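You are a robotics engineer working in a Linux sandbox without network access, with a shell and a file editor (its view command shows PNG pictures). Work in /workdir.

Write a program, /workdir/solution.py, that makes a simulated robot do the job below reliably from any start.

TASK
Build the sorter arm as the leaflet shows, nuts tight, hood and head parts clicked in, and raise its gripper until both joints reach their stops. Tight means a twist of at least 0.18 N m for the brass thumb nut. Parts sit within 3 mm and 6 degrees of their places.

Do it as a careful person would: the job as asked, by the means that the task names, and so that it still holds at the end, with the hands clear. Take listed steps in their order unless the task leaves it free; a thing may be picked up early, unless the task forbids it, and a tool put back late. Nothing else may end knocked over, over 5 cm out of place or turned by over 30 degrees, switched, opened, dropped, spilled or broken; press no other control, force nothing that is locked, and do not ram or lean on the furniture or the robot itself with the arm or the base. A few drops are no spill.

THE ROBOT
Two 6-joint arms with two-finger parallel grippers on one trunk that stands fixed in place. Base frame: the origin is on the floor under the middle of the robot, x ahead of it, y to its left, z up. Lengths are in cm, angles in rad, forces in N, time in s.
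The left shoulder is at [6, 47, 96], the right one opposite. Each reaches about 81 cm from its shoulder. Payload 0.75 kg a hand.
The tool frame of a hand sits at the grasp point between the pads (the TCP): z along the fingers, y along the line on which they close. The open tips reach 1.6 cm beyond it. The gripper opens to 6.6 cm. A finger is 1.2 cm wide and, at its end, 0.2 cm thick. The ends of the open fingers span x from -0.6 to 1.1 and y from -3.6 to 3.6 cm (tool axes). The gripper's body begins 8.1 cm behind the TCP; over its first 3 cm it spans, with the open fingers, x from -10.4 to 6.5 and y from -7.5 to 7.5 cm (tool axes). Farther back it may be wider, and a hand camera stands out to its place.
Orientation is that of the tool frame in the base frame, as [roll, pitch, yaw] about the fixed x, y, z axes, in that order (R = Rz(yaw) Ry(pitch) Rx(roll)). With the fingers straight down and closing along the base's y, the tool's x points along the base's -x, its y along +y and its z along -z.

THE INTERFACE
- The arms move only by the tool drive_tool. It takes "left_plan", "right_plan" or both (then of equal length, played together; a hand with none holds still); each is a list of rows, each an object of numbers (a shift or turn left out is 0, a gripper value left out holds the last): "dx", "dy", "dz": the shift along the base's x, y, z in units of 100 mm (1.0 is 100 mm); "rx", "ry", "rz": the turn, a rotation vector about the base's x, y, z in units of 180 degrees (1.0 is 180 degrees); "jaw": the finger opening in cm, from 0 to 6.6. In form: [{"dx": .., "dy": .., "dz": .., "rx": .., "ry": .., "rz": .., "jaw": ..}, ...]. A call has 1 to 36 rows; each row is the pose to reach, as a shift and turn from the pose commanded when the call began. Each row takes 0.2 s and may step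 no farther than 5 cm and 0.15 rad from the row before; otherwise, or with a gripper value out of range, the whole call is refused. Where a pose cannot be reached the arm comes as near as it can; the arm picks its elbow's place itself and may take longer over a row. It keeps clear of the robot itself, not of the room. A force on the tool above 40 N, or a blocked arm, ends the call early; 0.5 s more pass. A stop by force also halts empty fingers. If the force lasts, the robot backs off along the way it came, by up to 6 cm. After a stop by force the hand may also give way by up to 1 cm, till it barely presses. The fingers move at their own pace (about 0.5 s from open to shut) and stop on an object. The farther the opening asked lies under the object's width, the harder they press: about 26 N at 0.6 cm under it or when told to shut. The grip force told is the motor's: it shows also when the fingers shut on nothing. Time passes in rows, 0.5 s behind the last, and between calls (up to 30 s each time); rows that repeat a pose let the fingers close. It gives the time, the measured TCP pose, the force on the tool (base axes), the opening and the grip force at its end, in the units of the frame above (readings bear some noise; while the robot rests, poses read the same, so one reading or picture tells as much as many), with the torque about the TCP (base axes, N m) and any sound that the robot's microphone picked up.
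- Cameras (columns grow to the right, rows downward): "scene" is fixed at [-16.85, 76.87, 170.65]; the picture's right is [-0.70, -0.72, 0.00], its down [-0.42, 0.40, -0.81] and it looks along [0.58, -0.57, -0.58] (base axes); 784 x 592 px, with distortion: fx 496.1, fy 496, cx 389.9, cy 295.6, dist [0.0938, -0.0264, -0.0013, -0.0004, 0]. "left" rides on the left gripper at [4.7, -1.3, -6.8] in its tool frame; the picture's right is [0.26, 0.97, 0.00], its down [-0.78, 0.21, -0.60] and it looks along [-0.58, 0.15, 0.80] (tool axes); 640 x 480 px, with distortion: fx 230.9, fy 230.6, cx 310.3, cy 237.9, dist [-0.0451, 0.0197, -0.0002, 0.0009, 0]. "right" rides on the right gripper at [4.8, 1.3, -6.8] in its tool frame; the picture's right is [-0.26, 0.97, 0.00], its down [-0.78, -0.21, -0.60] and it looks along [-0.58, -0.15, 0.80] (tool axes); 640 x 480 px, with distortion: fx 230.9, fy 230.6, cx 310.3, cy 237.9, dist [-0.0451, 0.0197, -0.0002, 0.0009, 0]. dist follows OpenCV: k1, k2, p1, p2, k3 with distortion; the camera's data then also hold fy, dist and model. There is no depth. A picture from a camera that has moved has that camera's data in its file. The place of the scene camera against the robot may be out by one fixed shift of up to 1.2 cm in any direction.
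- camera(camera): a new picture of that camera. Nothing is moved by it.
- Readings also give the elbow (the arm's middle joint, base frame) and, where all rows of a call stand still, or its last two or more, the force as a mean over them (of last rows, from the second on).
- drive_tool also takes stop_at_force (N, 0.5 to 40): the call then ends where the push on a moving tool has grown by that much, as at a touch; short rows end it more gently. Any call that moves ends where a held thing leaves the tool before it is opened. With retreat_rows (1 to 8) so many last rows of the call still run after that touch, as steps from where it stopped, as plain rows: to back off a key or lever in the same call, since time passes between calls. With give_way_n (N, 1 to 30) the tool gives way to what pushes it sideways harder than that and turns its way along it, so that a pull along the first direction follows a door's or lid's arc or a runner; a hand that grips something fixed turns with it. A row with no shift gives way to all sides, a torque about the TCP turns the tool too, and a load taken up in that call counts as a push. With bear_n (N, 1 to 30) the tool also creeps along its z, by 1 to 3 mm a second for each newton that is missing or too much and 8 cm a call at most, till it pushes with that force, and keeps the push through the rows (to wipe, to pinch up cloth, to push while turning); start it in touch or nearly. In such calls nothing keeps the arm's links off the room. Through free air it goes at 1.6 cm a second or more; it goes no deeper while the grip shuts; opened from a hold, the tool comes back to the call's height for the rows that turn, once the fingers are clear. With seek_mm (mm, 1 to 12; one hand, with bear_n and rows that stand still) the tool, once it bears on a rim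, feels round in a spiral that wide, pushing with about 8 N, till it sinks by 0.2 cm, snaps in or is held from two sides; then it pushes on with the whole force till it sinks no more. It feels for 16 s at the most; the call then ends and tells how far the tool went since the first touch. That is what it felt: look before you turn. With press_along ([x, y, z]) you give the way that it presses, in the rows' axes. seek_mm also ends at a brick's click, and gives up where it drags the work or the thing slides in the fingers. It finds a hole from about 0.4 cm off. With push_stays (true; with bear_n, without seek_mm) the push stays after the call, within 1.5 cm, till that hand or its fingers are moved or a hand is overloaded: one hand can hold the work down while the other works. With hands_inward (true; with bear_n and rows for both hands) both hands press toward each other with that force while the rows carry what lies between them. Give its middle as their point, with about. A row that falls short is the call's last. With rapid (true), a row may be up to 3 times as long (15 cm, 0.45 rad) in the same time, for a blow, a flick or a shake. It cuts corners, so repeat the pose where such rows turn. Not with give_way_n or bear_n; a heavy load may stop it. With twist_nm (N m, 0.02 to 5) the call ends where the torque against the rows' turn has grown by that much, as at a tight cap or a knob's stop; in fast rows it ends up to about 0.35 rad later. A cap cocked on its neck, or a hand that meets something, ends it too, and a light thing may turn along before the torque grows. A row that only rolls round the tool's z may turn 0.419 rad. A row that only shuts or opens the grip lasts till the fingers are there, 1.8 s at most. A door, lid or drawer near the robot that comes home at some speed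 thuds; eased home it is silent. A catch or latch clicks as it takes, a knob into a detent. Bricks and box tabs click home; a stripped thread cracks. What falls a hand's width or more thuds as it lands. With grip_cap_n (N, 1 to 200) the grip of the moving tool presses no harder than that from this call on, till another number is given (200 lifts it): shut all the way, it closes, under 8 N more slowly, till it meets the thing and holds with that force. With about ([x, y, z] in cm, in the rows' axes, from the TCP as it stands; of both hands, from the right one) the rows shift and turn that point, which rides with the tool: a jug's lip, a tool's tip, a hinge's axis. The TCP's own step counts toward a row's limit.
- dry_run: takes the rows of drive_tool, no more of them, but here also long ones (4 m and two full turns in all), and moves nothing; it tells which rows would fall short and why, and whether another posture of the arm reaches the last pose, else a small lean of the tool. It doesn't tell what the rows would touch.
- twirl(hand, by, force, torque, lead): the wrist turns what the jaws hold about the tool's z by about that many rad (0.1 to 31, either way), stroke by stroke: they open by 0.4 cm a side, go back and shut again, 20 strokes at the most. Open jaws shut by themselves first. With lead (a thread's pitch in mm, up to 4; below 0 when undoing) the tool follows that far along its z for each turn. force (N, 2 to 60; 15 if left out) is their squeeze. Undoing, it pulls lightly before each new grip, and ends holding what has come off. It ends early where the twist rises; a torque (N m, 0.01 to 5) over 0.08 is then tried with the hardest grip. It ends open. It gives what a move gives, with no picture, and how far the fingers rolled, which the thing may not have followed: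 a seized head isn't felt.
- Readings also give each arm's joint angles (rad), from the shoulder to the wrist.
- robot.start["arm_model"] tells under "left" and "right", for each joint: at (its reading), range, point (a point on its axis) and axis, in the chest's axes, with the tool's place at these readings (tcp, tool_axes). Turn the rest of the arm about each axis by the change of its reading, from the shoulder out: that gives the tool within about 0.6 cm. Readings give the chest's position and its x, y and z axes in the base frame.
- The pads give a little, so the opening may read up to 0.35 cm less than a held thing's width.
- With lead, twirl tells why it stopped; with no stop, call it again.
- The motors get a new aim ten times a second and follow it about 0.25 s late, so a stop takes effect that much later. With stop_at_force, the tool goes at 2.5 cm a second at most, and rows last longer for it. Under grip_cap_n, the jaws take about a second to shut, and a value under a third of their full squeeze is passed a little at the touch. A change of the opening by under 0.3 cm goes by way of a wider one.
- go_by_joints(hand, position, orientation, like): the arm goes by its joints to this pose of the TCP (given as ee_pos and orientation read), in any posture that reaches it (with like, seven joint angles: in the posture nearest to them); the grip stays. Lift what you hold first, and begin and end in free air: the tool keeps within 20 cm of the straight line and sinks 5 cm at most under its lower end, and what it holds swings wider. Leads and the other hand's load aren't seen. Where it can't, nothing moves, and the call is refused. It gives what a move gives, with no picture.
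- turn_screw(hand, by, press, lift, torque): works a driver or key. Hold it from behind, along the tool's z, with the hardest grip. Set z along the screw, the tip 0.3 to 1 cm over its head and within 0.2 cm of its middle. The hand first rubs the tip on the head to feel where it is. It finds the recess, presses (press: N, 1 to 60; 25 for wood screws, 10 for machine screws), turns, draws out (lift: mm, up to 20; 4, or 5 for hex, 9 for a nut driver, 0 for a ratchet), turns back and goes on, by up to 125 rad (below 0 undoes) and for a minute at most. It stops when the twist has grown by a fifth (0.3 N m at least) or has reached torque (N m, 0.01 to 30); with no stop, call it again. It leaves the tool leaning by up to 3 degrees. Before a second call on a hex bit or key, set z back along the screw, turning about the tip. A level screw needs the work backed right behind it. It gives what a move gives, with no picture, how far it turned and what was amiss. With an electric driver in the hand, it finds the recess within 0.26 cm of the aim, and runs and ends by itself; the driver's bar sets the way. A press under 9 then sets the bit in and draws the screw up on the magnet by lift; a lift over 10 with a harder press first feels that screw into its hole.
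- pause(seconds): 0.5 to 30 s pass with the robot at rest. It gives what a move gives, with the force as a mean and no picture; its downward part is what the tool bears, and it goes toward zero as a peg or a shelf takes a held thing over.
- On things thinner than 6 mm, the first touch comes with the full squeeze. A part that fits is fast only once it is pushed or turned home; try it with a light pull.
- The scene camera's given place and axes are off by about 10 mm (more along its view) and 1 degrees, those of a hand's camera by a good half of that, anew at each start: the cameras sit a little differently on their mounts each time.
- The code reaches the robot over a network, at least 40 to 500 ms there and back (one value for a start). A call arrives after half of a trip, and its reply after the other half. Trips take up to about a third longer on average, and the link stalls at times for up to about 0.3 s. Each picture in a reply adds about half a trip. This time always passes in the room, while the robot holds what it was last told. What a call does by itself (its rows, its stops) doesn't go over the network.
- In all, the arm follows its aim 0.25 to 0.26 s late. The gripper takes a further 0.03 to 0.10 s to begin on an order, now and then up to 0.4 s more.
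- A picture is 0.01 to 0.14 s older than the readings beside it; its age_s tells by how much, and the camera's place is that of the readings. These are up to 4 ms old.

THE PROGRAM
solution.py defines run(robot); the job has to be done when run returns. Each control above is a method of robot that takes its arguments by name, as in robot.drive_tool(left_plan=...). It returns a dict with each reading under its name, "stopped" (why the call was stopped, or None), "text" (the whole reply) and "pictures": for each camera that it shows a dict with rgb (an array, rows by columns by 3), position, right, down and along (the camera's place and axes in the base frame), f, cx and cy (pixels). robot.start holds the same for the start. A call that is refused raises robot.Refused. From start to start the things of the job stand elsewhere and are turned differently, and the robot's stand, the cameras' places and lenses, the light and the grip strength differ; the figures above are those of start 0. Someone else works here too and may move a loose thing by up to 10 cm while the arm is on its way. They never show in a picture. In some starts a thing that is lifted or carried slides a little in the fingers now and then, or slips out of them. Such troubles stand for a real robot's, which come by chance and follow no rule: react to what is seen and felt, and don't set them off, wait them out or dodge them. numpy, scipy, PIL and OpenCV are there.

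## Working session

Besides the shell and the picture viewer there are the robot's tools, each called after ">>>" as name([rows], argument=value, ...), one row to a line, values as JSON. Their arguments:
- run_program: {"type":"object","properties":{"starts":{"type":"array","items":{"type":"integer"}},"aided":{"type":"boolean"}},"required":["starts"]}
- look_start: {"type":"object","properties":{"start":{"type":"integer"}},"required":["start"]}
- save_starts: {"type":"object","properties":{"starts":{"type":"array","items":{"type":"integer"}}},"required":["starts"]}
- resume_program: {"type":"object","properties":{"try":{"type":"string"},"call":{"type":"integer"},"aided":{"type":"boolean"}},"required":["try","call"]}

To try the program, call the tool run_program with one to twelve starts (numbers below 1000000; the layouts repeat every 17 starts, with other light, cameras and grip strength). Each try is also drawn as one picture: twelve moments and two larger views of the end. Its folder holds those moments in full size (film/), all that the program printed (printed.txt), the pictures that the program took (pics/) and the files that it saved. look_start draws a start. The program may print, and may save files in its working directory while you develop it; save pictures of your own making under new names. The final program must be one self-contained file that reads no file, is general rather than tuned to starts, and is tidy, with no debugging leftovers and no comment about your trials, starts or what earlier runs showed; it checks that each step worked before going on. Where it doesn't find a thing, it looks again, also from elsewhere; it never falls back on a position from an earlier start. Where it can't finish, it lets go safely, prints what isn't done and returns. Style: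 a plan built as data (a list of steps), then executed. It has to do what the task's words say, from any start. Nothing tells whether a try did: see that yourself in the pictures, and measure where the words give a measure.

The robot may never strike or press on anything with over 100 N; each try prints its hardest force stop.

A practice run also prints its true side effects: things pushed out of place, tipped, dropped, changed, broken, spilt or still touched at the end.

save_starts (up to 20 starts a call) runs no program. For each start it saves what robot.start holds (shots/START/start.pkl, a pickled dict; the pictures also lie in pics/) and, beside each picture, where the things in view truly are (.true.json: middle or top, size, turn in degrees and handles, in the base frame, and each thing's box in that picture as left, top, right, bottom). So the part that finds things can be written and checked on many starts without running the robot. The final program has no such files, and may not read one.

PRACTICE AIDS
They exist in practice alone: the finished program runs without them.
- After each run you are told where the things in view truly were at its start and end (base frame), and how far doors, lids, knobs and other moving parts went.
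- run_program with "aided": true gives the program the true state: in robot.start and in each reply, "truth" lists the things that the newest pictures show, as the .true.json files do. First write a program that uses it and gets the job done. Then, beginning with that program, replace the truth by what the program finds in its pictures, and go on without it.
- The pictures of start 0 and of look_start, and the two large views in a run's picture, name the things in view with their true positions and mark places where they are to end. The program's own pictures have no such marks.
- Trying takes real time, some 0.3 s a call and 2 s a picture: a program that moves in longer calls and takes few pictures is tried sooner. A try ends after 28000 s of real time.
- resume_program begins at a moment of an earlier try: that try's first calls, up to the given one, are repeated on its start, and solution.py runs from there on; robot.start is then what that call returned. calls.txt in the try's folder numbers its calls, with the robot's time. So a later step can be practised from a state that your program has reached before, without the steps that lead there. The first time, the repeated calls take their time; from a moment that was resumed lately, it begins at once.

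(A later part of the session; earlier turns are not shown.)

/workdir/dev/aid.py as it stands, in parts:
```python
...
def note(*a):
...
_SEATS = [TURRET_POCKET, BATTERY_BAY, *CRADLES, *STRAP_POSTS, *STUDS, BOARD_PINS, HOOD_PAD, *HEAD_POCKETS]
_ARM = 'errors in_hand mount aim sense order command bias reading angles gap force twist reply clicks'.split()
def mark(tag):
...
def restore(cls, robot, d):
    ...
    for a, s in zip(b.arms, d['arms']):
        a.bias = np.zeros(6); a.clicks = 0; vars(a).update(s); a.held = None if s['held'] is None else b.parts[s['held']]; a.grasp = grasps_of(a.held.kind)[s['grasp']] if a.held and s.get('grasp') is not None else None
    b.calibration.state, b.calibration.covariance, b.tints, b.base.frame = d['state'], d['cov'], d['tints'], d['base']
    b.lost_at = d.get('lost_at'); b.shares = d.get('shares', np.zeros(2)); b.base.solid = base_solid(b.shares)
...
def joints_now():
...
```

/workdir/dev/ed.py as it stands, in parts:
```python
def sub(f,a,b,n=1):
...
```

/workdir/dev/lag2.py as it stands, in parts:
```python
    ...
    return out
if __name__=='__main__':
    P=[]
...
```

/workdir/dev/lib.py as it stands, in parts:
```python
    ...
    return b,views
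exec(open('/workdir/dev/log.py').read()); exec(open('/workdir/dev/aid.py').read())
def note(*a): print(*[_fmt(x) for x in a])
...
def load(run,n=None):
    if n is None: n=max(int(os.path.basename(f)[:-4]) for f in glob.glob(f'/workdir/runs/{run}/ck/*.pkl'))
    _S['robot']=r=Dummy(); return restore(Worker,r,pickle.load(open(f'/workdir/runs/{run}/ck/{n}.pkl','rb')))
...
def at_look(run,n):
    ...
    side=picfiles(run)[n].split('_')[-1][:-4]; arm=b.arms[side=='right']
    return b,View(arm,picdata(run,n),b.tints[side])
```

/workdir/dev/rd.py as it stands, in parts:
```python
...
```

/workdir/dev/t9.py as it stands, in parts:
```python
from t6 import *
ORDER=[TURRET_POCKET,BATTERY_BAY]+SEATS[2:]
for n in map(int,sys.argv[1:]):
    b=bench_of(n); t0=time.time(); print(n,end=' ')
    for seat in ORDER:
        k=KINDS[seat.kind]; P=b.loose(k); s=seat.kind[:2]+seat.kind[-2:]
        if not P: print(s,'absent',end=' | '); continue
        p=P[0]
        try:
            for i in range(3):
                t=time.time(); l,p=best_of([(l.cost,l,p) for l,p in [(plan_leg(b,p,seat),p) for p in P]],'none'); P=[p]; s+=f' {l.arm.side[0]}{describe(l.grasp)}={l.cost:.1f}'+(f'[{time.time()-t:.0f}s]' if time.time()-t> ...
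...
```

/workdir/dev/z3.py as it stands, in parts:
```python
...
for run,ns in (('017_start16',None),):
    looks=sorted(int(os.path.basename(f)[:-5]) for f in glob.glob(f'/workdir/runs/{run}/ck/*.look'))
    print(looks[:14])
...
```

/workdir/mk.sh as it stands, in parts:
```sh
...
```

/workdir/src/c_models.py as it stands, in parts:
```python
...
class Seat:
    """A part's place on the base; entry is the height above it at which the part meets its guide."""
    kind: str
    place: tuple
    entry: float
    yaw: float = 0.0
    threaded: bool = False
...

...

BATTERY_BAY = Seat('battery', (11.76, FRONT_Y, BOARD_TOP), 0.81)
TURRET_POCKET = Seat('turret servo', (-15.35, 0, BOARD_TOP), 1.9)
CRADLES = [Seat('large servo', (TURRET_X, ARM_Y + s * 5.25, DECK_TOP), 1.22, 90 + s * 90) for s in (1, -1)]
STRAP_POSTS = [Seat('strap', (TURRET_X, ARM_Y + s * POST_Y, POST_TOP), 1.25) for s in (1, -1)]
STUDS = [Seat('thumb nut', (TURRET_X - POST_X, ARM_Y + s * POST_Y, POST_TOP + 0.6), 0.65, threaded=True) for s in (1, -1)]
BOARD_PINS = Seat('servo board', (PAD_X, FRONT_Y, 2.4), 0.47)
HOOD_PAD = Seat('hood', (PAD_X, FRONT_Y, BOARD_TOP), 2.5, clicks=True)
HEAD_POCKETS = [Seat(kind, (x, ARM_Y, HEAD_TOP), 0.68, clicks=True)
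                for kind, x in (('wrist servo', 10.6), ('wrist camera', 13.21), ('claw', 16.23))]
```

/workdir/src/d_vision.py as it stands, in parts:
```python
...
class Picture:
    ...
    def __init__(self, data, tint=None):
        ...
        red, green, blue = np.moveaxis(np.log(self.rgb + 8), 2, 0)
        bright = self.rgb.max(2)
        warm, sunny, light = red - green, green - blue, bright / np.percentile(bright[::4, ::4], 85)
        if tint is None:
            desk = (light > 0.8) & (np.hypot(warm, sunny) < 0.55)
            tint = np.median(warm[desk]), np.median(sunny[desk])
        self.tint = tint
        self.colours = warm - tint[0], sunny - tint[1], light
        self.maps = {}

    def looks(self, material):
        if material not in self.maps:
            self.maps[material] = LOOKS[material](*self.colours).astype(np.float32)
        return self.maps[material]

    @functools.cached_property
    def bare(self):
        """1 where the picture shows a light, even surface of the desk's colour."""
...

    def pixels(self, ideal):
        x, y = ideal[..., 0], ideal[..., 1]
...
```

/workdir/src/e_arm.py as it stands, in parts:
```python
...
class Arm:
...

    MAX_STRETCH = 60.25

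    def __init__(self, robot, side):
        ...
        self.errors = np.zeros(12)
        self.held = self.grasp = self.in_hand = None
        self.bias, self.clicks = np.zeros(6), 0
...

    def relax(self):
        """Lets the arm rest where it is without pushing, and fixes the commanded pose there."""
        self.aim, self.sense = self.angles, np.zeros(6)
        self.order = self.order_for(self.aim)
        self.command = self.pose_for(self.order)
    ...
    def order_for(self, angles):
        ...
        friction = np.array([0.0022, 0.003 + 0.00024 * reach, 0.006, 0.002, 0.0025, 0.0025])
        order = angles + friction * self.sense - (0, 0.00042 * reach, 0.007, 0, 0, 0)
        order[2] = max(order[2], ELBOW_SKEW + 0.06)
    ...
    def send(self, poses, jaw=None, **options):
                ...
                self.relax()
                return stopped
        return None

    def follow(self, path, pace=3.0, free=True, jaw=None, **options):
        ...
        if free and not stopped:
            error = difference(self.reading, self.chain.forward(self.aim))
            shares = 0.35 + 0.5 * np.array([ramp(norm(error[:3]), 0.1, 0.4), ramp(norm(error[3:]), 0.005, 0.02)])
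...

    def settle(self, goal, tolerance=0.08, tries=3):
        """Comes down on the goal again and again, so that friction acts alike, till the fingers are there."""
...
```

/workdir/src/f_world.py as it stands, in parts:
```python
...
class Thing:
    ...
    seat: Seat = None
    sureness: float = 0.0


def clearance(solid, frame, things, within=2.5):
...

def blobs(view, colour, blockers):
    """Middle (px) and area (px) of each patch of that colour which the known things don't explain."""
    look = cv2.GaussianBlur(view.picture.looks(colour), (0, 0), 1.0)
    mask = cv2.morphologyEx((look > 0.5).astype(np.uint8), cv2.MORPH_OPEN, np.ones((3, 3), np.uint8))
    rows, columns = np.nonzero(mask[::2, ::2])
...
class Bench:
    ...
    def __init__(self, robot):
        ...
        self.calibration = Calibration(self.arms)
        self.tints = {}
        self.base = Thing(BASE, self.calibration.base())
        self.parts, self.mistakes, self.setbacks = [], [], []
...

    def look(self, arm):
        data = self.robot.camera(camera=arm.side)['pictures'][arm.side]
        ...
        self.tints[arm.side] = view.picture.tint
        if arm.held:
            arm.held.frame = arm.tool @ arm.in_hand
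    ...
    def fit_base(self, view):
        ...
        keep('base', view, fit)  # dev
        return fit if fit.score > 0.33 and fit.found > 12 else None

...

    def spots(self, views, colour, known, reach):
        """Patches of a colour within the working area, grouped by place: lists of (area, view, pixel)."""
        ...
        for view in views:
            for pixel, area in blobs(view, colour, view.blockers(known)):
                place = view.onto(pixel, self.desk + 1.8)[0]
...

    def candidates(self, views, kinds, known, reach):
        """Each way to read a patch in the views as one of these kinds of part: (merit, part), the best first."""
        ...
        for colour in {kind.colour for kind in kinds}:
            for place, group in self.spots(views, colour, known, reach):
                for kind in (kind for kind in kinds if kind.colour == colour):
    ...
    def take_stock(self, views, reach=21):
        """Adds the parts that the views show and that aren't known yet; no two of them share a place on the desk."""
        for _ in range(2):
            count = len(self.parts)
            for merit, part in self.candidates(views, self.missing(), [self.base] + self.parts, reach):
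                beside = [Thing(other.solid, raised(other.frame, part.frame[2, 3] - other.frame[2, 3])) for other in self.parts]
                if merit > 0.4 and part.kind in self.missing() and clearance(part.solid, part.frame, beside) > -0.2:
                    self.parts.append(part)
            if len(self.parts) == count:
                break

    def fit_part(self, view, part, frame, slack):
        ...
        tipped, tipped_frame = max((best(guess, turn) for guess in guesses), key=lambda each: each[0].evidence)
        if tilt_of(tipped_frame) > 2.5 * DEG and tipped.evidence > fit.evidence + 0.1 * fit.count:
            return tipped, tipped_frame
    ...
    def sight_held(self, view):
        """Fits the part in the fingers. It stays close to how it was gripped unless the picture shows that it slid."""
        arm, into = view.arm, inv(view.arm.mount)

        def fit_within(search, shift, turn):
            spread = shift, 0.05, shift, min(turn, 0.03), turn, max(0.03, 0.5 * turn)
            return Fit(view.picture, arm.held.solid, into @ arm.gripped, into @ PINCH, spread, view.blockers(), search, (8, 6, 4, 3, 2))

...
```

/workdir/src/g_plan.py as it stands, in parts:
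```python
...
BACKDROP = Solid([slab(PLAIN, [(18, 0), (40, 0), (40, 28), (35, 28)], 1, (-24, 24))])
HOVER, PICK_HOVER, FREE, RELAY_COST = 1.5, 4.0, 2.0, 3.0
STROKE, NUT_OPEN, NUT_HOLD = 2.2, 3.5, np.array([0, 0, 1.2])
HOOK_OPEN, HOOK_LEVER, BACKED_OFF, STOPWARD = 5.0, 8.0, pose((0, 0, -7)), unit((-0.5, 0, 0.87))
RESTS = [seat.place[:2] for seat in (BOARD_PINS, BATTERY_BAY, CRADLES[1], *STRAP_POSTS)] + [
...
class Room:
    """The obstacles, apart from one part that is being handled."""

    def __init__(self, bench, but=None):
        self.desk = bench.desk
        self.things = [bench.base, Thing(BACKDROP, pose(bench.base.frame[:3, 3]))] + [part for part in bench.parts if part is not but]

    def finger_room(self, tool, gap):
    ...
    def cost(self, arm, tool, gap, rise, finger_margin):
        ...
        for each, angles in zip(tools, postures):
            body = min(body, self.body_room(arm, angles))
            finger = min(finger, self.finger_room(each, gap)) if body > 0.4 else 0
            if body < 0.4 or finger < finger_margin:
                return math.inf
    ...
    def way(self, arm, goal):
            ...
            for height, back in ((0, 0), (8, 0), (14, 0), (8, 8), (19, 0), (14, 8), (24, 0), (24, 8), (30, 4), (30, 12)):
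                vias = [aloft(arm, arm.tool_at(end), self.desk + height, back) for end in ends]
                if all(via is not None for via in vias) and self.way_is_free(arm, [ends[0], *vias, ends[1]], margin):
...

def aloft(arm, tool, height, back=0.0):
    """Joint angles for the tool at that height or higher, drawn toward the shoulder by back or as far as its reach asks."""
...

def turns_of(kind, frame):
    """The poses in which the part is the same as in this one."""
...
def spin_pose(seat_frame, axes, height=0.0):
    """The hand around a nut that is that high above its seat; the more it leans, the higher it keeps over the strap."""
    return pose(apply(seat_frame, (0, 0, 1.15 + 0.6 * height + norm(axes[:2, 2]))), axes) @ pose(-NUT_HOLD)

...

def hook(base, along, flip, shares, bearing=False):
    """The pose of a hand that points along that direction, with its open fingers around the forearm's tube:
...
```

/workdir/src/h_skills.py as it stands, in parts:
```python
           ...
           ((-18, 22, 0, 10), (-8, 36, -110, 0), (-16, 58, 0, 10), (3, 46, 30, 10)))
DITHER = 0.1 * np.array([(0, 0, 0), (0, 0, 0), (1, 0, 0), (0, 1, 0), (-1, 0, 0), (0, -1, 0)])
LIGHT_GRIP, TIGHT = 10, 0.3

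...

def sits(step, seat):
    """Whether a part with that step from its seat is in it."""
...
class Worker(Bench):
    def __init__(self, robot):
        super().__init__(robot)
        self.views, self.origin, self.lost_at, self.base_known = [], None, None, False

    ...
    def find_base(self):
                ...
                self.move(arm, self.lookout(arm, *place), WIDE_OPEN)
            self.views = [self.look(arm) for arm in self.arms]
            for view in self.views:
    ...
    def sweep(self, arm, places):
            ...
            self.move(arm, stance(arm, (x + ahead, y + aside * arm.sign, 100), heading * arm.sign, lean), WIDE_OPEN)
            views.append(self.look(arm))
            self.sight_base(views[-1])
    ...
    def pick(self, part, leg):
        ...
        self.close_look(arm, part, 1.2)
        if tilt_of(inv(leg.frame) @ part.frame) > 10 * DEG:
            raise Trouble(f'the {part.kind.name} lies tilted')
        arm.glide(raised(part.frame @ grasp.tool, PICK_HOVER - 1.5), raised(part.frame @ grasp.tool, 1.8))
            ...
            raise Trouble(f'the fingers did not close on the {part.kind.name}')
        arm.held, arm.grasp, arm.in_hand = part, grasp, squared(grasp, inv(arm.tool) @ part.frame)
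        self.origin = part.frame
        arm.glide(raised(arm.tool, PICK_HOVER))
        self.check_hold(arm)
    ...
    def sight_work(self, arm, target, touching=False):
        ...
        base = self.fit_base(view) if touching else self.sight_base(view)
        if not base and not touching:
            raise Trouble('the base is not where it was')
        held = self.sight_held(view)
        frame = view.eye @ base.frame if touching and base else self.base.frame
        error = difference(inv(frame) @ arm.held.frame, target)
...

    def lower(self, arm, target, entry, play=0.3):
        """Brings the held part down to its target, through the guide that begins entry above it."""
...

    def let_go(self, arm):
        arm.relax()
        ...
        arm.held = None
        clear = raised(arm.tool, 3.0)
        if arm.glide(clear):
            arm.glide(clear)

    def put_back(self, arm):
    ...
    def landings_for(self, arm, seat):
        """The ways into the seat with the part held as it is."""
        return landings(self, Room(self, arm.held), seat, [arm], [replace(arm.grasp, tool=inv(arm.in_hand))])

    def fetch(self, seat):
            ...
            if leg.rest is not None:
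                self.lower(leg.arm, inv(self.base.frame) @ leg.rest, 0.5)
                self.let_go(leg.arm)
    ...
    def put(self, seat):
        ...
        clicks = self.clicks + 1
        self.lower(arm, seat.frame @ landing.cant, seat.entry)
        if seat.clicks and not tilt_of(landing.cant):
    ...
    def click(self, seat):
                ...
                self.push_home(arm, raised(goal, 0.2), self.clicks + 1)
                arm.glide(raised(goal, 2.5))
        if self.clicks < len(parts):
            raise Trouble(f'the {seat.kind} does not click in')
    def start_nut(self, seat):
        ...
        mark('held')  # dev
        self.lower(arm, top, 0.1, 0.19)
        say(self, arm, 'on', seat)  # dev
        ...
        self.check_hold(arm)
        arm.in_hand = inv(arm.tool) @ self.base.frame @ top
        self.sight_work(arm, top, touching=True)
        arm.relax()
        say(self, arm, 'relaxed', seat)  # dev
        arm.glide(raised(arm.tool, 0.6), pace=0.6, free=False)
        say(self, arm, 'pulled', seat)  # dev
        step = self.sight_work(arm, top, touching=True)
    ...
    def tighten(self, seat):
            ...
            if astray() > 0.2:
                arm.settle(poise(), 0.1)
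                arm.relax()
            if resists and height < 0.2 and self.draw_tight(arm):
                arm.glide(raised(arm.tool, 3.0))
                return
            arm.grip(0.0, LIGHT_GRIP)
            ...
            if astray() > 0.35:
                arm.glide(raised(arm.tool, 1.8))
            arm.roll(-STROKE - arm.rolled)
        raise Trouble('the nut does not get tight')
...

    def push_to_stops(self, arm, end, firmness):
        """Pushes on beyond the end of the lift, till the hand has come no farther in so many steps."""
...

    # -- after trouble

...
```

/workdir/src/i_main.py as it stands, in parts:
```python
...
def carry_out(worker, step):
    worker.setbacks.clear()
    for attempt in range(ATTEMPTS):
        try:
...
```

```bash
cd /workdir/dev && python - <<'E'
from lib import *
for n in (172,189,205,222,248):
    b,v=at_look('022_start106',n); arm=v.arm; seat=STRAP_POSTS[0 if n<237 else 1]; room=Room(b,arm.held); fr=b.base.frame@seat.frame
    for nm,tool in (('plan',arm.grasp.tool),('held',inv(arm.in_hand))):
        T=fr@tool; out=[]
        for h in (0,1.37,2.75):
            q=arm.angles_for(raised(T,h)); out+=[None] if q is None else [round(room.body_room(arm,q),2),round(room.finger_room(raised(T,h),arm.grasp.loose),2)]
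        print(n,nm,out,tool[:3,3],rotvec(tool[:3,:3]@arm.grasp.tool[:3,:3].T)/DEG)
E
```

```text
172 plan [np.float64(1.77), np.float64(0.12), np.float64(1.77), np.float64(0.94), np.float64(2.3), np.float64(1.36)] [0.   0.   1.68] [0. 0. 0.]
172 held [np.float64(1.77), np.float64(0.02), np.float64(1.77), np.float64(0.83), np.float64(2.13), np.float64(1.25)] [ 0.09 -0.    1.57] [-0.    0.16 -0.  ]
189 plan [np.float64(1.57), np.float64(0.12), 2.5, np.float64(1.0), 2.5, np.float64(1.43)] [0.   0.   1.68] [0. 0. 0.]
189 held [np.float64(1.57), np.float64(-0.02), np.float64(2.45), np.float64(0.89), 2.5, np.float64(1.35)] [0.05 0.   1.54] [ 0.   -0.11 -0.  ]
205 plan [np.float64(1.77), np.float64(0.12), np.float64(1.77), np.float64(0.94), np.float64(2.3), np.float64(1.36)] [0.   0.   1.68] [0. 0. 0.]
205 held [np.float64(1.77), np.float64(0.01), np.float64(1.77), np.float64(0.92), np.float64(2.31), np.float64(1.35)] [-0.1   0.    1.56] [ 0.  -0.2 -0. ]
222 plan [np.float64(1.57), np.float64(0.12), 2.5, np.float64(1.0), 2.5, np.float64(1.43)] [0.   0.   1.68] [0. 0. 0.]
222 held [np.float64(1.57), np.float64(0.09), 2.5, np.float64(1.01), 2.5, np.float64(1.39)] [-0.06  0.    1.65] [-0.    0.21 -0.  ]
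248 plan [np.float64(1.77), np.float64(0.12), np.float64(1.77), np.float64(0.94), np.float64(2.31), np.float64(1.36)] [0.   0.   1.68] [0. 0. 0.]
248 held [np.float64(1.77), np.float64(0.04), np.float64(1.77), np.float64(0.93), np.float64(2.26), np.float64(1.36)] [-0.04  0.    1.6 ] [0.   0.03 0.  ]
```

```bash
cd /workdir && rm -rf src_bak3 && cp -r src src_bak3 && cd dev && python - <<'E'
from ed import *
# ---- arm
f='src/e_arm.py'
sub(f,"self.held = self.grasp = self.in_hand = None","self.held = self.grasp = self.in_hand = self.gripped = None")
sub(f,'''    def relax(self):
        """Lets the arm rest where it is without pushing, and fixes the commanded pose there."""
        self.aim, self.sense = self.angles, np.zeros(6)
''','''    def hold(self, part, grasp, in_hand):
        self.held, self.grasp, self.in_hand, self.gripped = part, grasp, in_hand, in_hand

    def relax(self, angles=None):
        """Lets the arm rest where it is (or at these angles) without pushing, and fixes the commanded pose there."""
        self.aim, self.sense = self.angles if angles is None else angles, np.zeros(6)
''')
sub(f,"order = angles + friction * self.sense - (0, 0.00042 * reach, 0.007, 0, 0, 0)","order = angles + friction * self.sense - (0, 0.00042 * reach, 0.008 + 0.006 * ramp(angles[2], 1.1, 0.7), 0, 0, 0)")
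between(f,"            error = difference(self.reading, self.chain.forward(self.aim))","        return stopped\n\n    def line",'''            error = np.clip(difference(self.reading, self.chain.forward(self.aim)), -self.MAX_BIAS, self.MAX_BIAS)
            self.bias = np.clip(self.bias - 0.45 * error, -self.MAX_BIAS, self.MAX_BIAS)
''')
sub(f,"    MAX_STRETCH = 60.25\n","    MAX_STRETCH, MAX_BIAS = 60.25, np.array([0.35, 0.35, 0.45, 0.02, 0.02, 0.02])\n")
sub(f,'''    def settle(self''','''    def aloft(self, tool, back=0.0):
        """Joint angles for the tool, drawn toward the shoulder by back or as far as its reach asks."""
        inward = unit((self.chain.shoulder - tool[:3, 3]) * (1, 1, 0))
        postures = (self.angles_for(shifted(tool, distance * inward)) for distance in np.arange(back, 40, 0.3))
        return next((angles for angles in postures if angles is not None), None)

    def rise(self, height):
        angles = self.aloft(raised(self.tool, height))
        if angles is None:
            raise Trouble(f'the {self.side} arm does not reach')
        return self.glide(self.tool_at(angles))

    def settle(self''')
# ---- plan
f='src/g_plan.py'
between(f,"def aloft(arm","def turns_of","")
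sub(f,"vias = [aloft(arm, arm.tool_at(end), self.desk + height, back) for end in ends]","vias = [arm.aloft(raised(tool, max(0.0, self.desk + height - tool[2, 3])), back) for tool in map(arm.tool_at, ends)]")
sub(f,"HOVER, PICK_HOVER","MAST = Solid([peg(PLAIN, 0, 0, (60, 200), 10, 8)])\nHOVER, PICK_HOVER")
sub(f,'''    """The obstacles, apart from one part that is being handled."""

    def __init__(self, bench, but=None):
        self.desk = bench.desk
        self.things = [bench.base, Thing(BACKDROP, pose(bench.base.frame[:3, 3]))] + [part for part in bench.parts if part is not but]
''','''    """The obstacles, apart from one part that is being handled. The margins kept from them may be eased."""

    def __init__(self, bench, but=None, ease=0.0):
        self.desk, self.ease = bench.desk, ease
        self.things = [bench.base, Thing(BACKDROP, pose(bench.base.frame[:3, 3])), Thing(MAST, pose()),
                       *(part for part in bench.parts if part is not but)]
''')
sub(f,'''            body = min(body, self.body_room(arm, angles))
            finger = min(finger, self.finger_room(each, gap)) if body > 0.4 else 0
''','''            body = min(body, self.body_room(arm, angles) + self.ease)
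            finger = min(finger, self.finger_room(each, gap) + self.ease) if body > 0.4 else 0
''')
sub(f,'''    """The hand around a nut that is that high above its seat; the more it leans, the higher it keeps over the strap."""
    return pose(apply(seat_frame, (0, 0, 1.15 + 0.6 * height + norm(axes[:2, 2]))), axes) @ pose(-NUT_HOLD)''','''    """The hand around a nut that is that high above its seat."""
    return pose(apply(seat_frame, (0, 0, 1.15 + 0.6 * height)), axes) @ pose(-NUT_HOLD)''')
sub(f,"HOOK_OPEN, HOOK_LEVER, BACKED_OFF, STOPWARD = 5.0, 8.0, pose((0, 0, -7)), unit((-0.5, 0, 0.87))","HOOK_SPOT, HOOK_CLEAR, HOOK_BEARING, BACKED_OFF = np.array([15.9, ARM_Y, HEAD_TOP - 0.4]), 0.9, 0.15, pose((0, 0, -8))")
between(f,"def hook(base",None,'''def hook(base, axes, shares, sink=HOOK_CLEAR):
    """The open hand with its lower fingertip that far under the head's plate; it has those axes while the head is down."""
    tip = np.array([0.5, -np.sign(axes[2, 1]) * WIDE_OPEN / 2, TIP])
    return base @ lifted(shares)[1] @ pose(HOOK_SPOT - sink * UP, axes) @ pose(-tip)


def lift_path(shares, count):
    """The shares of the joints on the way to their stops: the upper arm gives way first."""
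    between = np.array([1, shares[1]])
    return [*np.linspace(shares, between, count + 1), *np.linspace(between, np.ones(2), count + 1)[1:]]


def plan_lift(bench):
    """The arm, and its axes on the base, to lift the head from the front or from a side."""
    room, base, options = Room(bench), bench.base.frame, []
    for arm, swing, dip, flip in itertools.product(bench.arms, range(-90, 91, 15), (5, 10, 15), (90, -90)):
        axes = rot_z((180 + swing) * DEG) @ rot_y((90 + dip) * DEG) @ rot_z(flip * DEG)
        tools = [hook(base, axes, shares) for shares in lift_path(bench.shares, 2)]
        tools = [tools[0] @ BACKED_OFF, *tools, hook(base, axes, np.ones(2), -3), tools[-1] @ BACKED_OFF]
        postures = [arm.angles_for(tool) for tool in tools]
        if all(angles is not None for angles in postures) and np.abs(np.diff(postures, axis=0)).max() < 0.9:
            body = min(room.body_room(arm, angles) for angles in postures)
            finger = room.finger_room(tools[1], WIDE_OPEN)
            limits = min(np.minimum(angles - JOINT_LOW, JOINT_HIGH - angles).min() for angles in postures)
            if body > 0.8 and finger > 0.3:
                cost = abs(dip - 10) / 15 + 2 * ramp(body, 2.5, 0.8) + 2 * ramp(finger, 0.7, 0.3) + 2 * ramp(limits, 0.3, 0)
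                cost += sum(failed is arm and line @ axes[:, 2] > 0.9 for failed, line in bench.setbacks)
                options.append((cost + 1.5 * ramp(max(map(arm.chain.stretch, tools)), 45, 60), arm, axes))
    return best_of(options, 'no hand reaches the head')
''')
# ---- models
f='src/c_models.py'
sub(f,'''    """A part's place on the base; entry is the height above it at which the part meets its guide."""
    kind: str
    place: tuple
    entry: float
''','''    """A part's place on the base. It meets its guides at the height entry, and is safely between them below sunk."""
    kind: str
    place: tuple
    entry: float
    sunk: float
''')
sub(f,"BOARD_TOP), 0.81)","BOARD_TOP), 0.81, 0.4)")
sub(f,"BOARD_TOP), 1.9)\nCRADLES","BOARD_TOP), 1.9, 0.7)\nCRADLES")
sub(f,"DECK_TOP), 1.22, 90","DECK_TOP), 1.22, 0.4, 90")
sub(f,"POST_TOP), 1.25)","POST_TOP), 1.25, 0.45)")
sub(f,"0.65, threaded","0.65, 0.8, threaded")
sub(f,"2.4), 0.47)","2.4), 0.47, 0.25)")
sub(f,"2.5, clicks","2.5, 0.3, clicks")
sub(f,"0.68, clicks","0.68, 0.35, clicks")
# ---- vision
f='src/d_vision.py'
between(f,"        if tint is None:","        self.maps = {}",'''        if tint is None:
            desk = (light > 0.6) & (bright < 245) & (np.hypot(warm, sunny) < 0.55)
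            tint = (np.median(warm[desk]), np.median(sunny[desk])) if desk.any() else (0, 0)
        self.tint = tint
        burnt = self.rgb > 248

        def untinted(ratio, cast, above, below):
            return np.where(np.where(ratio < cast, burnt[..., above], burnt[..., below]), np.float32(0), ratio - np.float32(cast))

        self.colours = untinted(warm, tint[0], 0, 1), untinted(sunny, tint[1], 1, 2), light
''')
between(f,"    @functools.cached_property\n    def bare","    def pixels(self","")
f='src/f_world.py'
sub(f,"        self.tints = {}\n","        self.tints = {'left': [], 'right': []}\n")
between(f,"    def look(self, arm):","        if arm.held:",'''    def look(self, arm, wide=False):
        """Takes a picture. Wide ones, which mostly show the desk, tell the camera's colour cast."""
        data, tints = self.robot.camera(camera=arm.side)['pictures'][arm.side], self.tints[arm.side]
        view = View(arm, data, None if wide or not tints else np.median(tints, axis=0))
        if wide:
            tints.append(view.picture.tint)
''')
sub(f,"return fit if fit.score > 0.33 and fit.found > 12 else None","return fit if max(fit.score, fit.merit - 0.08) > 0.33 and fit.found > 12 else None")
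sub(f,'''        arm, into = view.arm, inv(view.arm.mount)

        def fit_within''','''        arm, into = view.arm, inv(view.arm.mount)
        blockers = view.blockers(self.near(view, arm.held.frame[:3, 3], arm.held.kind.radius, [self.base]))

        def fit_within''')
sub(f,"into @ PINCH, spread, view.blockers(), search","into @ PINCH, spread, blockers, search")
sub('dev/aid.py',"_ARM = 'errors in_hand","_ARM = 'errors gripped in_hand")
sub('dev/aid.py',"a.bias = np.zeros(6); a.clicks = 0; vars(a).update(s);","a.bias = np.zeros(6); a.clicks = 0; a.gripped = s['in_hand']; vars(a).update(s);")
sub('dev/aid.py',"d['state'], d['cov'], d['tints'], d['base']","d['state'], d['cov'], {k: v if isinstance(v, list) else [v] for k, v in d['tints'].items()}, d['base']")
sub('dev/lib.py',"View(arm,picdata(run,n),b.tints[side])","View(arm,picdata(run,n),np.median(b.tints[side],0) if len(b.tints[side]) else None)")
E
grep -n "bare" ../src/*; grep -n "GLASS" ../src/*
```

```text
../src/b_solid.py:5:NOTHING, PLAIN, METAL, WOOD, ORANGE, BRASS, BLACK, WHITE, BLUE, GREEN, YELLOW, RED, GLASS, FINGER, HOLE, KNURL = range(16)
../src/c_models.py:128:    'hood': [box(GLASS, 3.6, 2.4, (0, 3.0))],
../src/c_models.py:164:    Kind('hood', GLASS, 2, [Grip((90,), 4.8, tuple((x, 0, 2.0) for x in (0, -2.0, 2.0, -2.7, 2.7)))]),
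../src/d_vision.py:29:    GLASS: lambda warm, sunny, light: ramp(warm, -0.03, -0.10) * ramp(light, 0.2, 0.3) * ramp(np.hypot(warm, sunny), 0.75, 0.55),
../src/f_world.py:168:        seated = [part for part in self.parts if part.seat and part.kind.colour != GLASS]
../src/f_world.py:226:        blockers = view.blockers([part for part in self.parts if part.kind.colour == GLASS or not part.seat])
```

```bash
cd /workdir/dev && python - <<'E'
from ed import *
f='src/f_world.py'
sub(f,"    sureness: float = 0.0\n","    sureness: float = 0.0\n    surprises: int = 0\n")
sub(f,"        if tilt_of(tipped_frame) > 2.5 * DEG and tipped.evidence > fit.evidence + 0.1 * fit.count:","        lead = (tipped.evidence - fit.evidence) / max(fit.count, 1)\n        if tilt_of(tipped_frame) > 2.5 * DEG and lead > (0.1 if tilt_of(frame) < 8 * DEG else -0.04):")
f='src/h_skills.py'
sub(f,"DITHER = 0.1 * np.array([(0, 0, 0), (0, 0, 0), (1, 0, 0), (0, 1, 0), (-1, 0, 0), (0, -1, 0)])\n","OFFSETS = 0.04 * np.array([(x, y, 0) for x in range(-7, 8) for y in range(-7, 8)])\n")
sub(f,"def sits(step",'''def likeliest_offset(misses):
    """Where a guide most likely lies from its expected place, if a part didn't go in at these offsets."""
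    def bell(middle, spread):
        return np.exp(-0.5 * ((OFFSETS[:, :2] - middle) ** 2).sum(1) / spread ** 2)
    return OFFSETS[np.prod([bell(0, 0.15)] + [1 - 0.7 * bell(miss, 0.08) for miss in misses], axis=0).argmax()]


def sits(step''')
sub(f,"self.views, self.origin, self.lost_at, self.base_known = [], None, None, False","self.views, self.origin, self.lost_at = [], None, None\n        self.base_known = self.base_hidden = False")
sub(f,"self.views = [self.look(arm) for arm in self.arms]","self.views = [self.look(arm, wide=True) for arm in self.arms]")
sub(f,"views.append(self.look(arm))","views.append(self.look(arm, wide=True))")
sub(f,'''        if tilt_of(inv(leg.frame) @ part.frame) > 10 * DEG:
''','''        if tilt_of(inv(leg.frame) @ part.frame) > 10 * DEG and part.surprises < 2:
            part.surprises += 1
''')
sub(f,'''        arm.held, arm.grasp, arm.in_hand = part, grasp, squared(grasp, inv(arm.tool) @ part.frame)
        self.origin = part.frame
        arm.glide(raised(arm.tool, PICK_HOVER))''','''        arm.hold(part, grasp, squared(grasp, inv(arm.tool) @ part.frame))
        self.origin = part.frame
        arm.rise(PICK_HOVER)''')
sub(f,'''        if not base and not touching:
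            raise''','''        if not (base or touching or self.base_hidden):
            self.base_hidden = True
            raise''')
sub(f,"frame = view.eye @ base.frame if touching and base else self.base.frame","frame = view.eye @ base.frame if touching and base and base.score > 0.45 else self.base.frame")
between(f,"    def lower(self","    def let_go",'''    def lower(self, arm, target, entry, sunk, play=0.7):
        """Brings the held part down to within play of its target and less than sunk above it, through guides that begin at entry."""
        self.travel(arm, self.tool_for(arm, target, entry + HOVER))
        self.sight_work(arm, target)
        clicks, misses = self.clicks, []
        for _ in range(7):
            aim = shifted(target, likeliest_offset(misses) * min(1.0, play / 0.4))
            self.align(arm, aim, entry + 0.6)
            arm.touch_down(self.tool_for(arm, aim, entry - 0.4), entry + 0.6)
            error = self.sight_work(arm, target, touching=True)
            if self.clicks > clicks or error[2] < sunk and norm(error[:2]) < play:
                return
            misses.append(error[:2])
            arm.relax()
            if self.clicks > clicks:
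                return
        self.setbacks.append((arm, arm.grasp.tool[:3, 1]))
        raise Trouble(f'the {arm.held.kind.name} does not go into its place')

''')
sub(f,'''        clear = raised(arm.tool, 3.0)
        if arm.glide(clear):
            arm.glide(clear)
''','''        if arm.rise(3.0):
            arm.rise(2.0)
''')
sub(f,"return landings(self, Room(self, arm.held), seat,","return landings(self, Room(self, arm.held, 0.25), seat,")
sub(f,"inv(self.base.frame) @ leg.rest, 0.5)","inv(self.base.frame) @ leg.rest, 0.5, 0.3)")
sub(f,"self.lower(arm, seat.frame @ landing.cant, seat.entry)","self.lower(arm, seat.frame @ landing.cant, seat.entry, seat.sunk)")
sub(f,"self.lower(arm, top, 0.1, 0.19)","self.lower(arm, top, 0.1, 0.25, 0.19)")
sub(f,"        arm.in_hand = inv(arm.tool) @ self.base.frame @ top\n","        arm.hold(nut, arm.grasp, inv(arm.tool) @ self.base.frame @ top)\n")
sub(f,"        arm.glide(raised(arm.tool, 0.6), pace=0.6, free=False)\n","        arm.follow([arm.aloft(raised(arm.tool, 0.6))], 0.6, free=False)\n")
sub(f,'''                arm.settle(poise(), 0.1)
                arm.relax()''','''                arm.settle(poise(), 0.1)
                arm.relax(arm.aim)''')
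sub(f,"                arm.glide(raised(arm.tool, 3.0))\n","                arm.rise(3.0)\n")
sub(f,"                arm.glide(raised(arm.tool, 1.8))\n","                arm.rise(1.8)\n")
sub(f,"                arm.glide(raised(goal, 2.5))\n","                arm.glide(raised(goal, 2.5))\n")
between(f,"    def push_to_stops","    # -- after trouble",'''    def push_to_stops(self, arm, axes, firmness):
        """Pushes on beyond the end of the lift, till the hand has come no farther in so many steps."""
        end, stalls = hook(self.base.frame, axes, np.ones(2), HOOK_BEARING), 0
        for distance in np.arange(0.3, 3.7, 0.3):
            before = arm.tool
            stopped = arm.glide(hook(self.base.frame, axes, np.ones(2), HOOK_BEARING - distance), pace=0.6, free=False)
            stalls = stalls + 1 if norm(difference(arm.tool, before)[:3]) < 0.12 else 0
            self.look(arm)  # dev
            note(' over', distance, arm.force, difference(inv(self.base.frame @ lifted(1)[1]) @ arm.tool, inv(self.base.frame @ lifted(1)[1]) @ end), joints_now())  # dev
            beyond = (self.base.frame @ lifted(1)[1])[:3, 2] @ difference(arm.tool, end)[:3]
            if stopped or beyond > 0.9 or stalls >= firmness and beyond > -0.6:
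                break

    def lift_arm(self):
        """Hooks a finger under the head and lifts it till the stops hold it back."""
        arm, axes = plan_lift(self)
        note('lift', arm.side, axes[:, 2], axes[2, 1])  # dev

        def tool(shares, sink=HOOK_CLEAR):
            return hook(self.base.frame, axes, shares, sink)

        for backing in (BACKED_OFF, pose((0, 0, -4))):
            self.travel(arm, tool(self.shares) @ backing, WIDE_OPEN)
            view = self.look(arm)
            self.sight_base(view)
            self.sight_head(view)
        mark('side')  # dev
        arm.settle(tool(self.shares) @ backing, 0.2, 2)
        if arm.glide(tool(self.shares)):
            self.setbacks.append((arm, axes[:, 2]))
            raise Trouble('the finger does not get under the head')
        self.look(arm)  # dev
        note(' under', arm.force, difference(arm.tool, tool(self.shares)), joints_now())  # dev
        if arm.glide(*(tool(shares, HOOK_BEARING) for shares in lift_path(self.shares, 8)), pace=1.0, free=False):
            self.sight_head(self.look(arm))
        else:
            self.push_to_stops(arm, axes, 2 + len(self.setbacks))
            self.move_joints(np.ones(2))
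        arm.relax()
        arm.glide(tool(self.shares), tool(self.shares) @ BACKED_OFF)
        distance = self.sight_head(self.look(arm))
        if distance is None or distance > 0.6:
            self.setbacks.append((arm, axes[:, 2]))
            raise Trouble('the head is not seen at the top')

''')
sub('src/i_main.py',"    worker.setbacks.clear()\n","    worker.setbacks, worker.base_hidden = [], False\n")
s=open('t9.py').read()
s=s[:s.index("    try:\n        a,al,fl")]+'''    try:
        a,ax=plan_lift(b); print('lift',a.side[0],ax[:,2],ax[2,1].round(),end=' ')
    except Trouble as e: print('FAIL',e)
    print(f'{time.time()-t0:.0f}s')
'''
open('t9.py','w').write(s)
open('t12.py','w').write('''from t6 import *
for n in range(17):
    b=bench_of(n); b.parts=[]
    for seat in [TURRET_POCKET,BATTERY_BAY]+SEATS[2:]:
        k=KINDS[seat.kind]; b.parts.append(Thing(k.solid,b.base.frame@seat.frame,k,seat))
    t=time.time()
    try:
        a,ax=plan_lift(b); T=hook(b.base.frame,ax,0); print(n,'lift',a.side[0],ax[:,2],ax[2,1].round(),a.angles_for(T),a.angles_for(hook(b.base.frame,ax,1)),round(a.chain.stretch(T)),round(Room(b).finger_room(T,6.6),2),round(Room(b).body_room(a,a.angles_for(T)),2),round(time.time()-t))
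    except Trouble as e: print(n,'FAIL',e)
''')
E
cat t6.py | head -30; python t12.py
```

```text
from lib import *
class Fake:
    class Refused(Exception): pass
    def __init__(s,start): s.start=start
    def go_by_joints(s,**k): raise s.Refused()
def bench_of(n):
    b=Worker(Fake(pickle.load(open(f'/workdir/shots/{n}/start.pkl','rb')))); T=layout(n)
    t=[t for t in T if t['name']=='sorter arm base'][0]; b.base.frame=pose([*t['centre'][:2],75.6],rot_z(t['yaw']*DEG))
    b.parts=[Thing(KINDS[k].solid,f,KINDS[k]) for k,f,_ in truth_parts(T)]
    return b
SEATS=[BATTERY_BAY,TURRET_POCKET,*CRADLES,*STRAP_POSTS,*STUDS,BOARD_PINS,HOOD_PAD,*HEAD_POCKETS]
0 lift r [-0.26  0.96 -0.09] -1.0 [ 0.96  0.83  1.62 -2.26  0.99  1.06] [ 1.06  0.68  1.04 -1.35  0.97 -0.96] 46 0.71 1.28 0
1 lift r [-0.5   0.86 -0.09] -1.0 [ 0.77  0.71  1.92 -2.85  0.99  1.43] [ 0.95  0.44  1.32 -1.05  0.72 -1.21] 39 0.71 2.5 0
2 lift r [-0.96  0.26 -0.09] 1.0 [ 0.21  0.64  2.12  1.98  1.32 -1.22] [0.61 0.15 1.45 0.29 1.03 0.61] 35 0.71 2.5 0
3 lift r [-0.5   0.86 -0.09] -1.0 [ 0.87  0.66  2.06 -2.75  1.09  1.41] [ 1.04  0.34  1.46 -1.13  0.78 -1.07] 36 0.71 2.5 0
4 lift r [-0.5   0.86 -0.09] -1.0 [ 0.98  0.62  2.18 -2.64  1.18  1.41] [ 1.14  0.26  1.58 -1.18  0.85 -0.97] 33 0.71 2.5 0
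5 lift r [-0.86  0.5  -0.09] 1.0 [ 0.36  0.71  1.92  2.35  1.1  -1.21] [0.67 0.36 1.2  0.03 0.87 0.85] 39 0.72 2.5 0
6 lift r [-0.5   0.86 -0.09] -1.0 [ 1.06  0.68  2.01 -2.53  1.1   1.32] [ 1.18  0.42  1.34 -1.12  0.92 -1.04] 37 0.71 2.5 0
7 lift r [-0.5   0.86 -0.09] -1.0 [ 0.98  0.62  2.18 -2.64  1.18  1.41] [ 1.14  0.26  1.58 -1.18  0.85 -0.97] 33 0.71 2.5 0
8 lift r [-0.5   0.86 -0.09] -1.0 [ 0.95  0.72  1.9  -2.64  1.01  1.32] [ 1.09  0.49  1.22 -1.07  0.86 -1.15] 40 0.71 2.5 0
9 lift r [-0.96  0.26 -0.09] 1.0 [ 0.35  0.63  2.13  2.12  1.28 -1.25] [0.72 0.2  1.38 0.23 1.02 0.75] 34 0.71 2.5 0
10 lift r [-0.5   0.86 -0.09] -1.0 [ 0.87  0.66  2.06 -2.75  1.09  1.42] [ 1.04  0.34  1.47 -1.13  0.77 -1.07] 36 0.71 2.5 0
11 lift r [-0.86  0.5  -0.09] 1.0 [ 0.36  0.71  1.92  2.35  1.1  -1.21] [0.67 0.37 1.2  0.03 0.87 0.85] 39 0.72 2.5 0
12 lift r [-0.96  0.26 -0.09] 1.0 [ 0.2   0.62  2.19  1.99  1.34 -1.26] [0.62 0.09 1.53 0.29 1.01 0.62] 33 0.71 2.5 0
13 lift r [-0.5   0.86 -0.09] -1.0 [ 1.06  0.68  2.01 -2.53  1.1   1.32] [ 1.18  0.42  1.35 -1.12  0.92 -1.04] 37 0.71 2.5 0
14 lift r [-0.5   0.86 -0.09] -1.0 [ 1.06  0.68  2.01 -2.53  1.1   1.32] [ 1.18  0.42  1.34 -1.12  0.92 -1.04] 37 0.71 2.5 0
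15 lift l [-0.96 -0.26 -0.09] -1.0 [ 0.17  0.58  2.33  1.85  1.42 -1.35] [ 0.67 -0.09  1.75  0.33  1.    0.53] 29 0.71 2.5 0
16 lift r [-1.    0.   -0.09] 1.0 [ 0.46  0.66  2.05  1.96  1.3  -1.17] [0.79 0.33 1.17 0.38 1.27 0.74] 37 0.71 2.5 0
```

```bash
cd /workdir/dev && cat > sv.py <<'E'
from lib import *
import lib
def survey_views(run):
    ns=sorted(int(os.path.basename(f)[:-5]) for f in glob.glob(f'/workdir/runs/{run}/ck/*.look'))
    steps=sorted(int(os.path.basename(f)[:-4]) for f in glob.glob(f'/workdir/runs/{run}/ck/*.pkl'))
    ns=[n for n in ns if n<=steps[1]][:10]; b=load(run,steps[1]); b.parts=[]; views=[]
    for n in ns:
        c,v=at_look(run,n); w=View(b.arms[v.arm.side=='right'],picdata(run,n),None); w.angles,w.gap=v.angles,v.gap; w.n=n; views.append(w)
    return b,views
if __name__=='__main__':
  for run in sys.argv[1:]:
    run=run.replace('_','_start'); t0=time.time(); b,views=survey_views(run); T=truth_parts(layout(int(run.split('start')[1])))
    b.take_stock(views); out=[]
    for p in b.parts:
        e=min([norm(f[:2,3]-p.frame[:2,3])+abs((yaw_of(f)-yaw_of(p.frame)+math.pi/p.kind.folds)%(2*math.pi/p.kind.folds)-math.pi/p.kind.folds)*3 for k,f,t in T if k==p.kind.name]+[99])
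        if e>1.3: out.append(f'{p.kind.name} {e:.1f}')
    hood=[p for p in b.parts if p.kind.name=='hood']
    print(run,len(b.parts),'missing',[k.name for k in b.missing()],'off',out,'hood',hood and round(b.weigh(views,hood[0].kind,hood[0].frame,[b.base])[0],2),f'{time.time()-t0:.0f}s',flush=True)
E
ls ../runs/0[12]*/ck/16.look | wc -l; (python sv.py 022_100 022_101 022_102 022_103 019_1 019_11 017_16 > /tmp/a.txt 2>&1 &  python sv.py 022_104 022_105 022_106 022_107 019_15 015_5 > /tmp/b.txt 2>&1; wait); cat /tmp/a.txt /tmp/b.txt
```

```text
30
022_start100 13 missing [] off [] hood 0.94 22s
022_start101 13 missing [] off ['wrist camera 9.9'] hood 0.97 27s
022_start102 13 missing [] off [] hood 0.94 32s
022_start103 13 missing [] off [] hood 0.94 31s
019_start1 13 missing [] off [] hood 0.94 30s
019_start11 13 missing [] off ['claw 99.0'] hood 0.92 30s
017_start16 13 missing [] off ['wrist camera 9.7'] hood 0.96 21s
022_start104 13 missing [] off [] hood 0.84 21s
022_start105 12 missing ['turret servo'] off [] hood 0.82 21s
022_start106 13 missing [] off [] hood 0.94 27s
022_start107 13 missing [] off [] hood 0.94 36s
019_start15 13 missing [] off [] hood 0.92 29s
015_start5 6 missing ['battery', 'strap', 'servo board', 'hood', 'wrist camera', 'claw'] off [] hood [] 9s
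```

```bash
cd /workdir/dev && python - <<'E'
from sv import *
b,views=survey_views('022_start105'); T=truth_parts(layout(105)); f=[f for k,f,t in T if k=='turret servo'][0]; k=KINDS['turret servo']; print(f[:3,3],b.base.frame[:3,3])
ims=[]
for v in views:
    c=apply(inv(v.eye)@f,k.core)
    if v.picture.shows(c[None])[0] and norm(c)<48:
        fit,_=fit_loose(v,k,f,v.blockers([b.base]),[.3,.3,.3,.04,.04,.05],4,(3,2))
        if fit.count: ims.append(label(overlay(v.picture,[fitdots(fit)],crop='auto',size=300,pad=40),f'{v.n} {fit.merit:.2f} {np.array(v.picture.tint)}'))
sheet(ims,'/workdir/v/a.png',5,1,False)
for m,p in b.candidates(views,[k],[b.base],21)[:6]: print(round(m,2),p.frame[:3,3],yaw_of(p.frame))
print(yaw_of(f),[ (p,len(g)) for p,g in b.spots(views,BLACK,[b.base],21)])
E
```

```text
[ 41.5 -20.   75.4] [46.48  6.06 75.61]
0.28 [33.55 11.82 75.38] -0.5427297214146708
0.24 [ 40.76 -18.98  75.28] -0.026749257610766353
0.23 [33.61 11.87 75.39] 2.6027023468087953
0.23 [ 40.67 -19.06  75.39] -3.1097764006238338
0.17 [ 40.24 -19.04  75.35] 0.31618507528176615
-1.5707963267948966 [(array([32.95, 11.96, 76.79]), 4), (array([39.63, 43.27, 76.79]), 5), (array([30.48,  8.55, 76.79]), 1), (array([ 40.68, -20.24,  76.79]), 3), (array([39.4 , 39.76, 76.79]), 1), (array([40.2 , 47.75, 76.79]), 1), (array([40.63, 49.75, 76.79]), 2), (array([30.44, 43.89, 76.79]), 1), (array([61.65, 29.5 , 76.79]), 1), (array([67.35, 25.18, 76.79]), 1), (array([34.31, 13.62, 76.79]), 1), (array([66.22, 23.04, 76.79]), 1), (array([39.03, 25.8 , 76.79]), 2), (array([41.67, 45.37, 76.79]), 1), (array([60.78, 25.75, 76.79]), 1), (array([64.48, 32.6 , 76.79]), 1), (array([ 59.55, -10.85,  76.79]), 3), (array([ 49.  , -45.52,  76.79]), 1), (array([ 49.25, -47.84,  76.79]), 1), (array([ 28.24, -35.27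,  76.79]), 1), (array([ 28.58, -31.16,  76.79]), 1), (array([ 40.68, -24.84,  76.79]), 1)]
```

View /workdir/v/a.png

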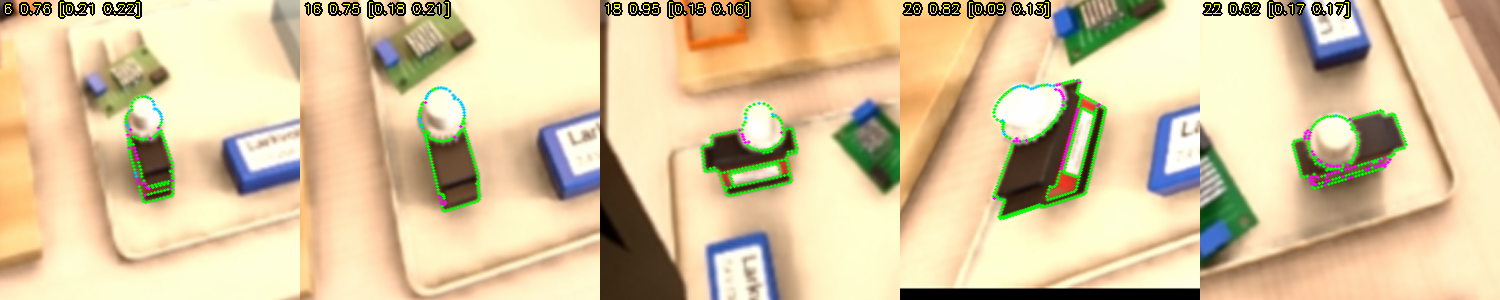

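```bash
cd /workdir/dev && python - <<'E'
from ed import *
f='src/d_vision.py'
between(f,"        bright = self.rgb.max(2)","        self.maps = {}",'''        bright = self.rgb.max(2)
        warm, sunny, level = red - green, green - blue, np.percentile(bright[::4, ::4], 85)
        if tint is None:
            desk = (bright > 0.6 * level) & (bright < 245) & (np.hypot(warm, sunny) < 0.55)
            tint = (np.median(warm[desk]), np.median(sunny[desk])) if desk.any() else (0, 0)
        self.tint = tint
        burnt = self.rgb > 248
        if level > 248:
            gains = np.exp([tint[0] + tint[1], tint[1], 0])
            level = np.percentile((self.rgb[::4, ::4] * gains.max() / gains).max(2), 85)

        def untinted(ratio, cast, above, below):
            return np.where(np.where(ratio < cast, burnt[..., above], burnt[..., below]), np.float32(0), ratio - np.float32(cast))

        self.colours = untinted(warm, tint[0], 0, 1), untinted(sunny, tint[1], 1, 2), bright / np.float32(level)
''')
f='src/f_world.py'
sub(f,"def blobs(view, colour, blockers):","def blobs(view, colour, blockers, threshold):")
sub(f,"(look > 0.5).astype","(look > threshold).astype")
sub(f,"def spots(self, views, colour, known, reach):","def spots(self, views, colour, known, reach, threshold):")
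sub(f,"blobs(view, colour, view.blockers(known)):","blobs(view, colour, view.blockers(known), threshold):")
sub(f,"def candidates(self, views, kinds, known, reach):","def candidates(self, views, kinds, known, reach, threshold):")
sub(f,"self.spots(views, colour, known, reach):","self.spots(views, colour, known, reach, threshold):")
sub(f,'''        for _ in range(2):
            count = len(self.parts)
            for merit, part in self.candidates(views, self.missing(), [self.base] + self.parts, reach):''','''        for threshold in (0.5, 0.35, 0.65):
            for merit, part in self.candidates(views, self.missing(), [self.base] + self.parts, reach, threshold):''')
sub(f,'''                    self.parts.append(part)
            if len(self.parts) == count:
                break
''','''                    self.parts.append(part)
''')
E
(python sv.py 022_100 022_101 022_102 022_103 019_1 019_11  > /tmp/a.txt 2>&1 &  python sv.py 022_104 022_105 022_106 022_107 019_15 017_16 > /tmp/b.txt 2>&1; wait); cat /tmp/a.txt /tmp/b.txt
cat > l1.py <<'E'


def run(robot):
    execute(robot, PLAN[:2] + PLAN[-8:])
E
cd .. && ./mk.sh abcdefghi l1
```

```text
022_start100 13 missing [] off [] hood 0.94 21s
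022_start101 13 missing [] off ['wrist camera 9.9'] hood 0.97 24s
022_start102 13 missing [] off [] hood 0.94 23s
022_start103 13 missing [] off [] hood 0.94 20s
019_start1 13 missing [] off [] hood 0.94 20s
019_start11 13 missing [] off ['claw 99.0'] hood 0.92 19s
022_start104 13 missing [] off [] hood 0.83 21s
022_start105 13 missing [] off [] hood 0.82 20s
022_start106 13 missing [] off [] hood 0.94 23s
022_start107 13 missing [] off [] hood 0.94 19s
019_start15 13 missing [] off [] hood 0.92 17s
017_start16 13 missing [] off ['wrist camera 9.7'] hood 0.96 16s
2315 solution.py
```

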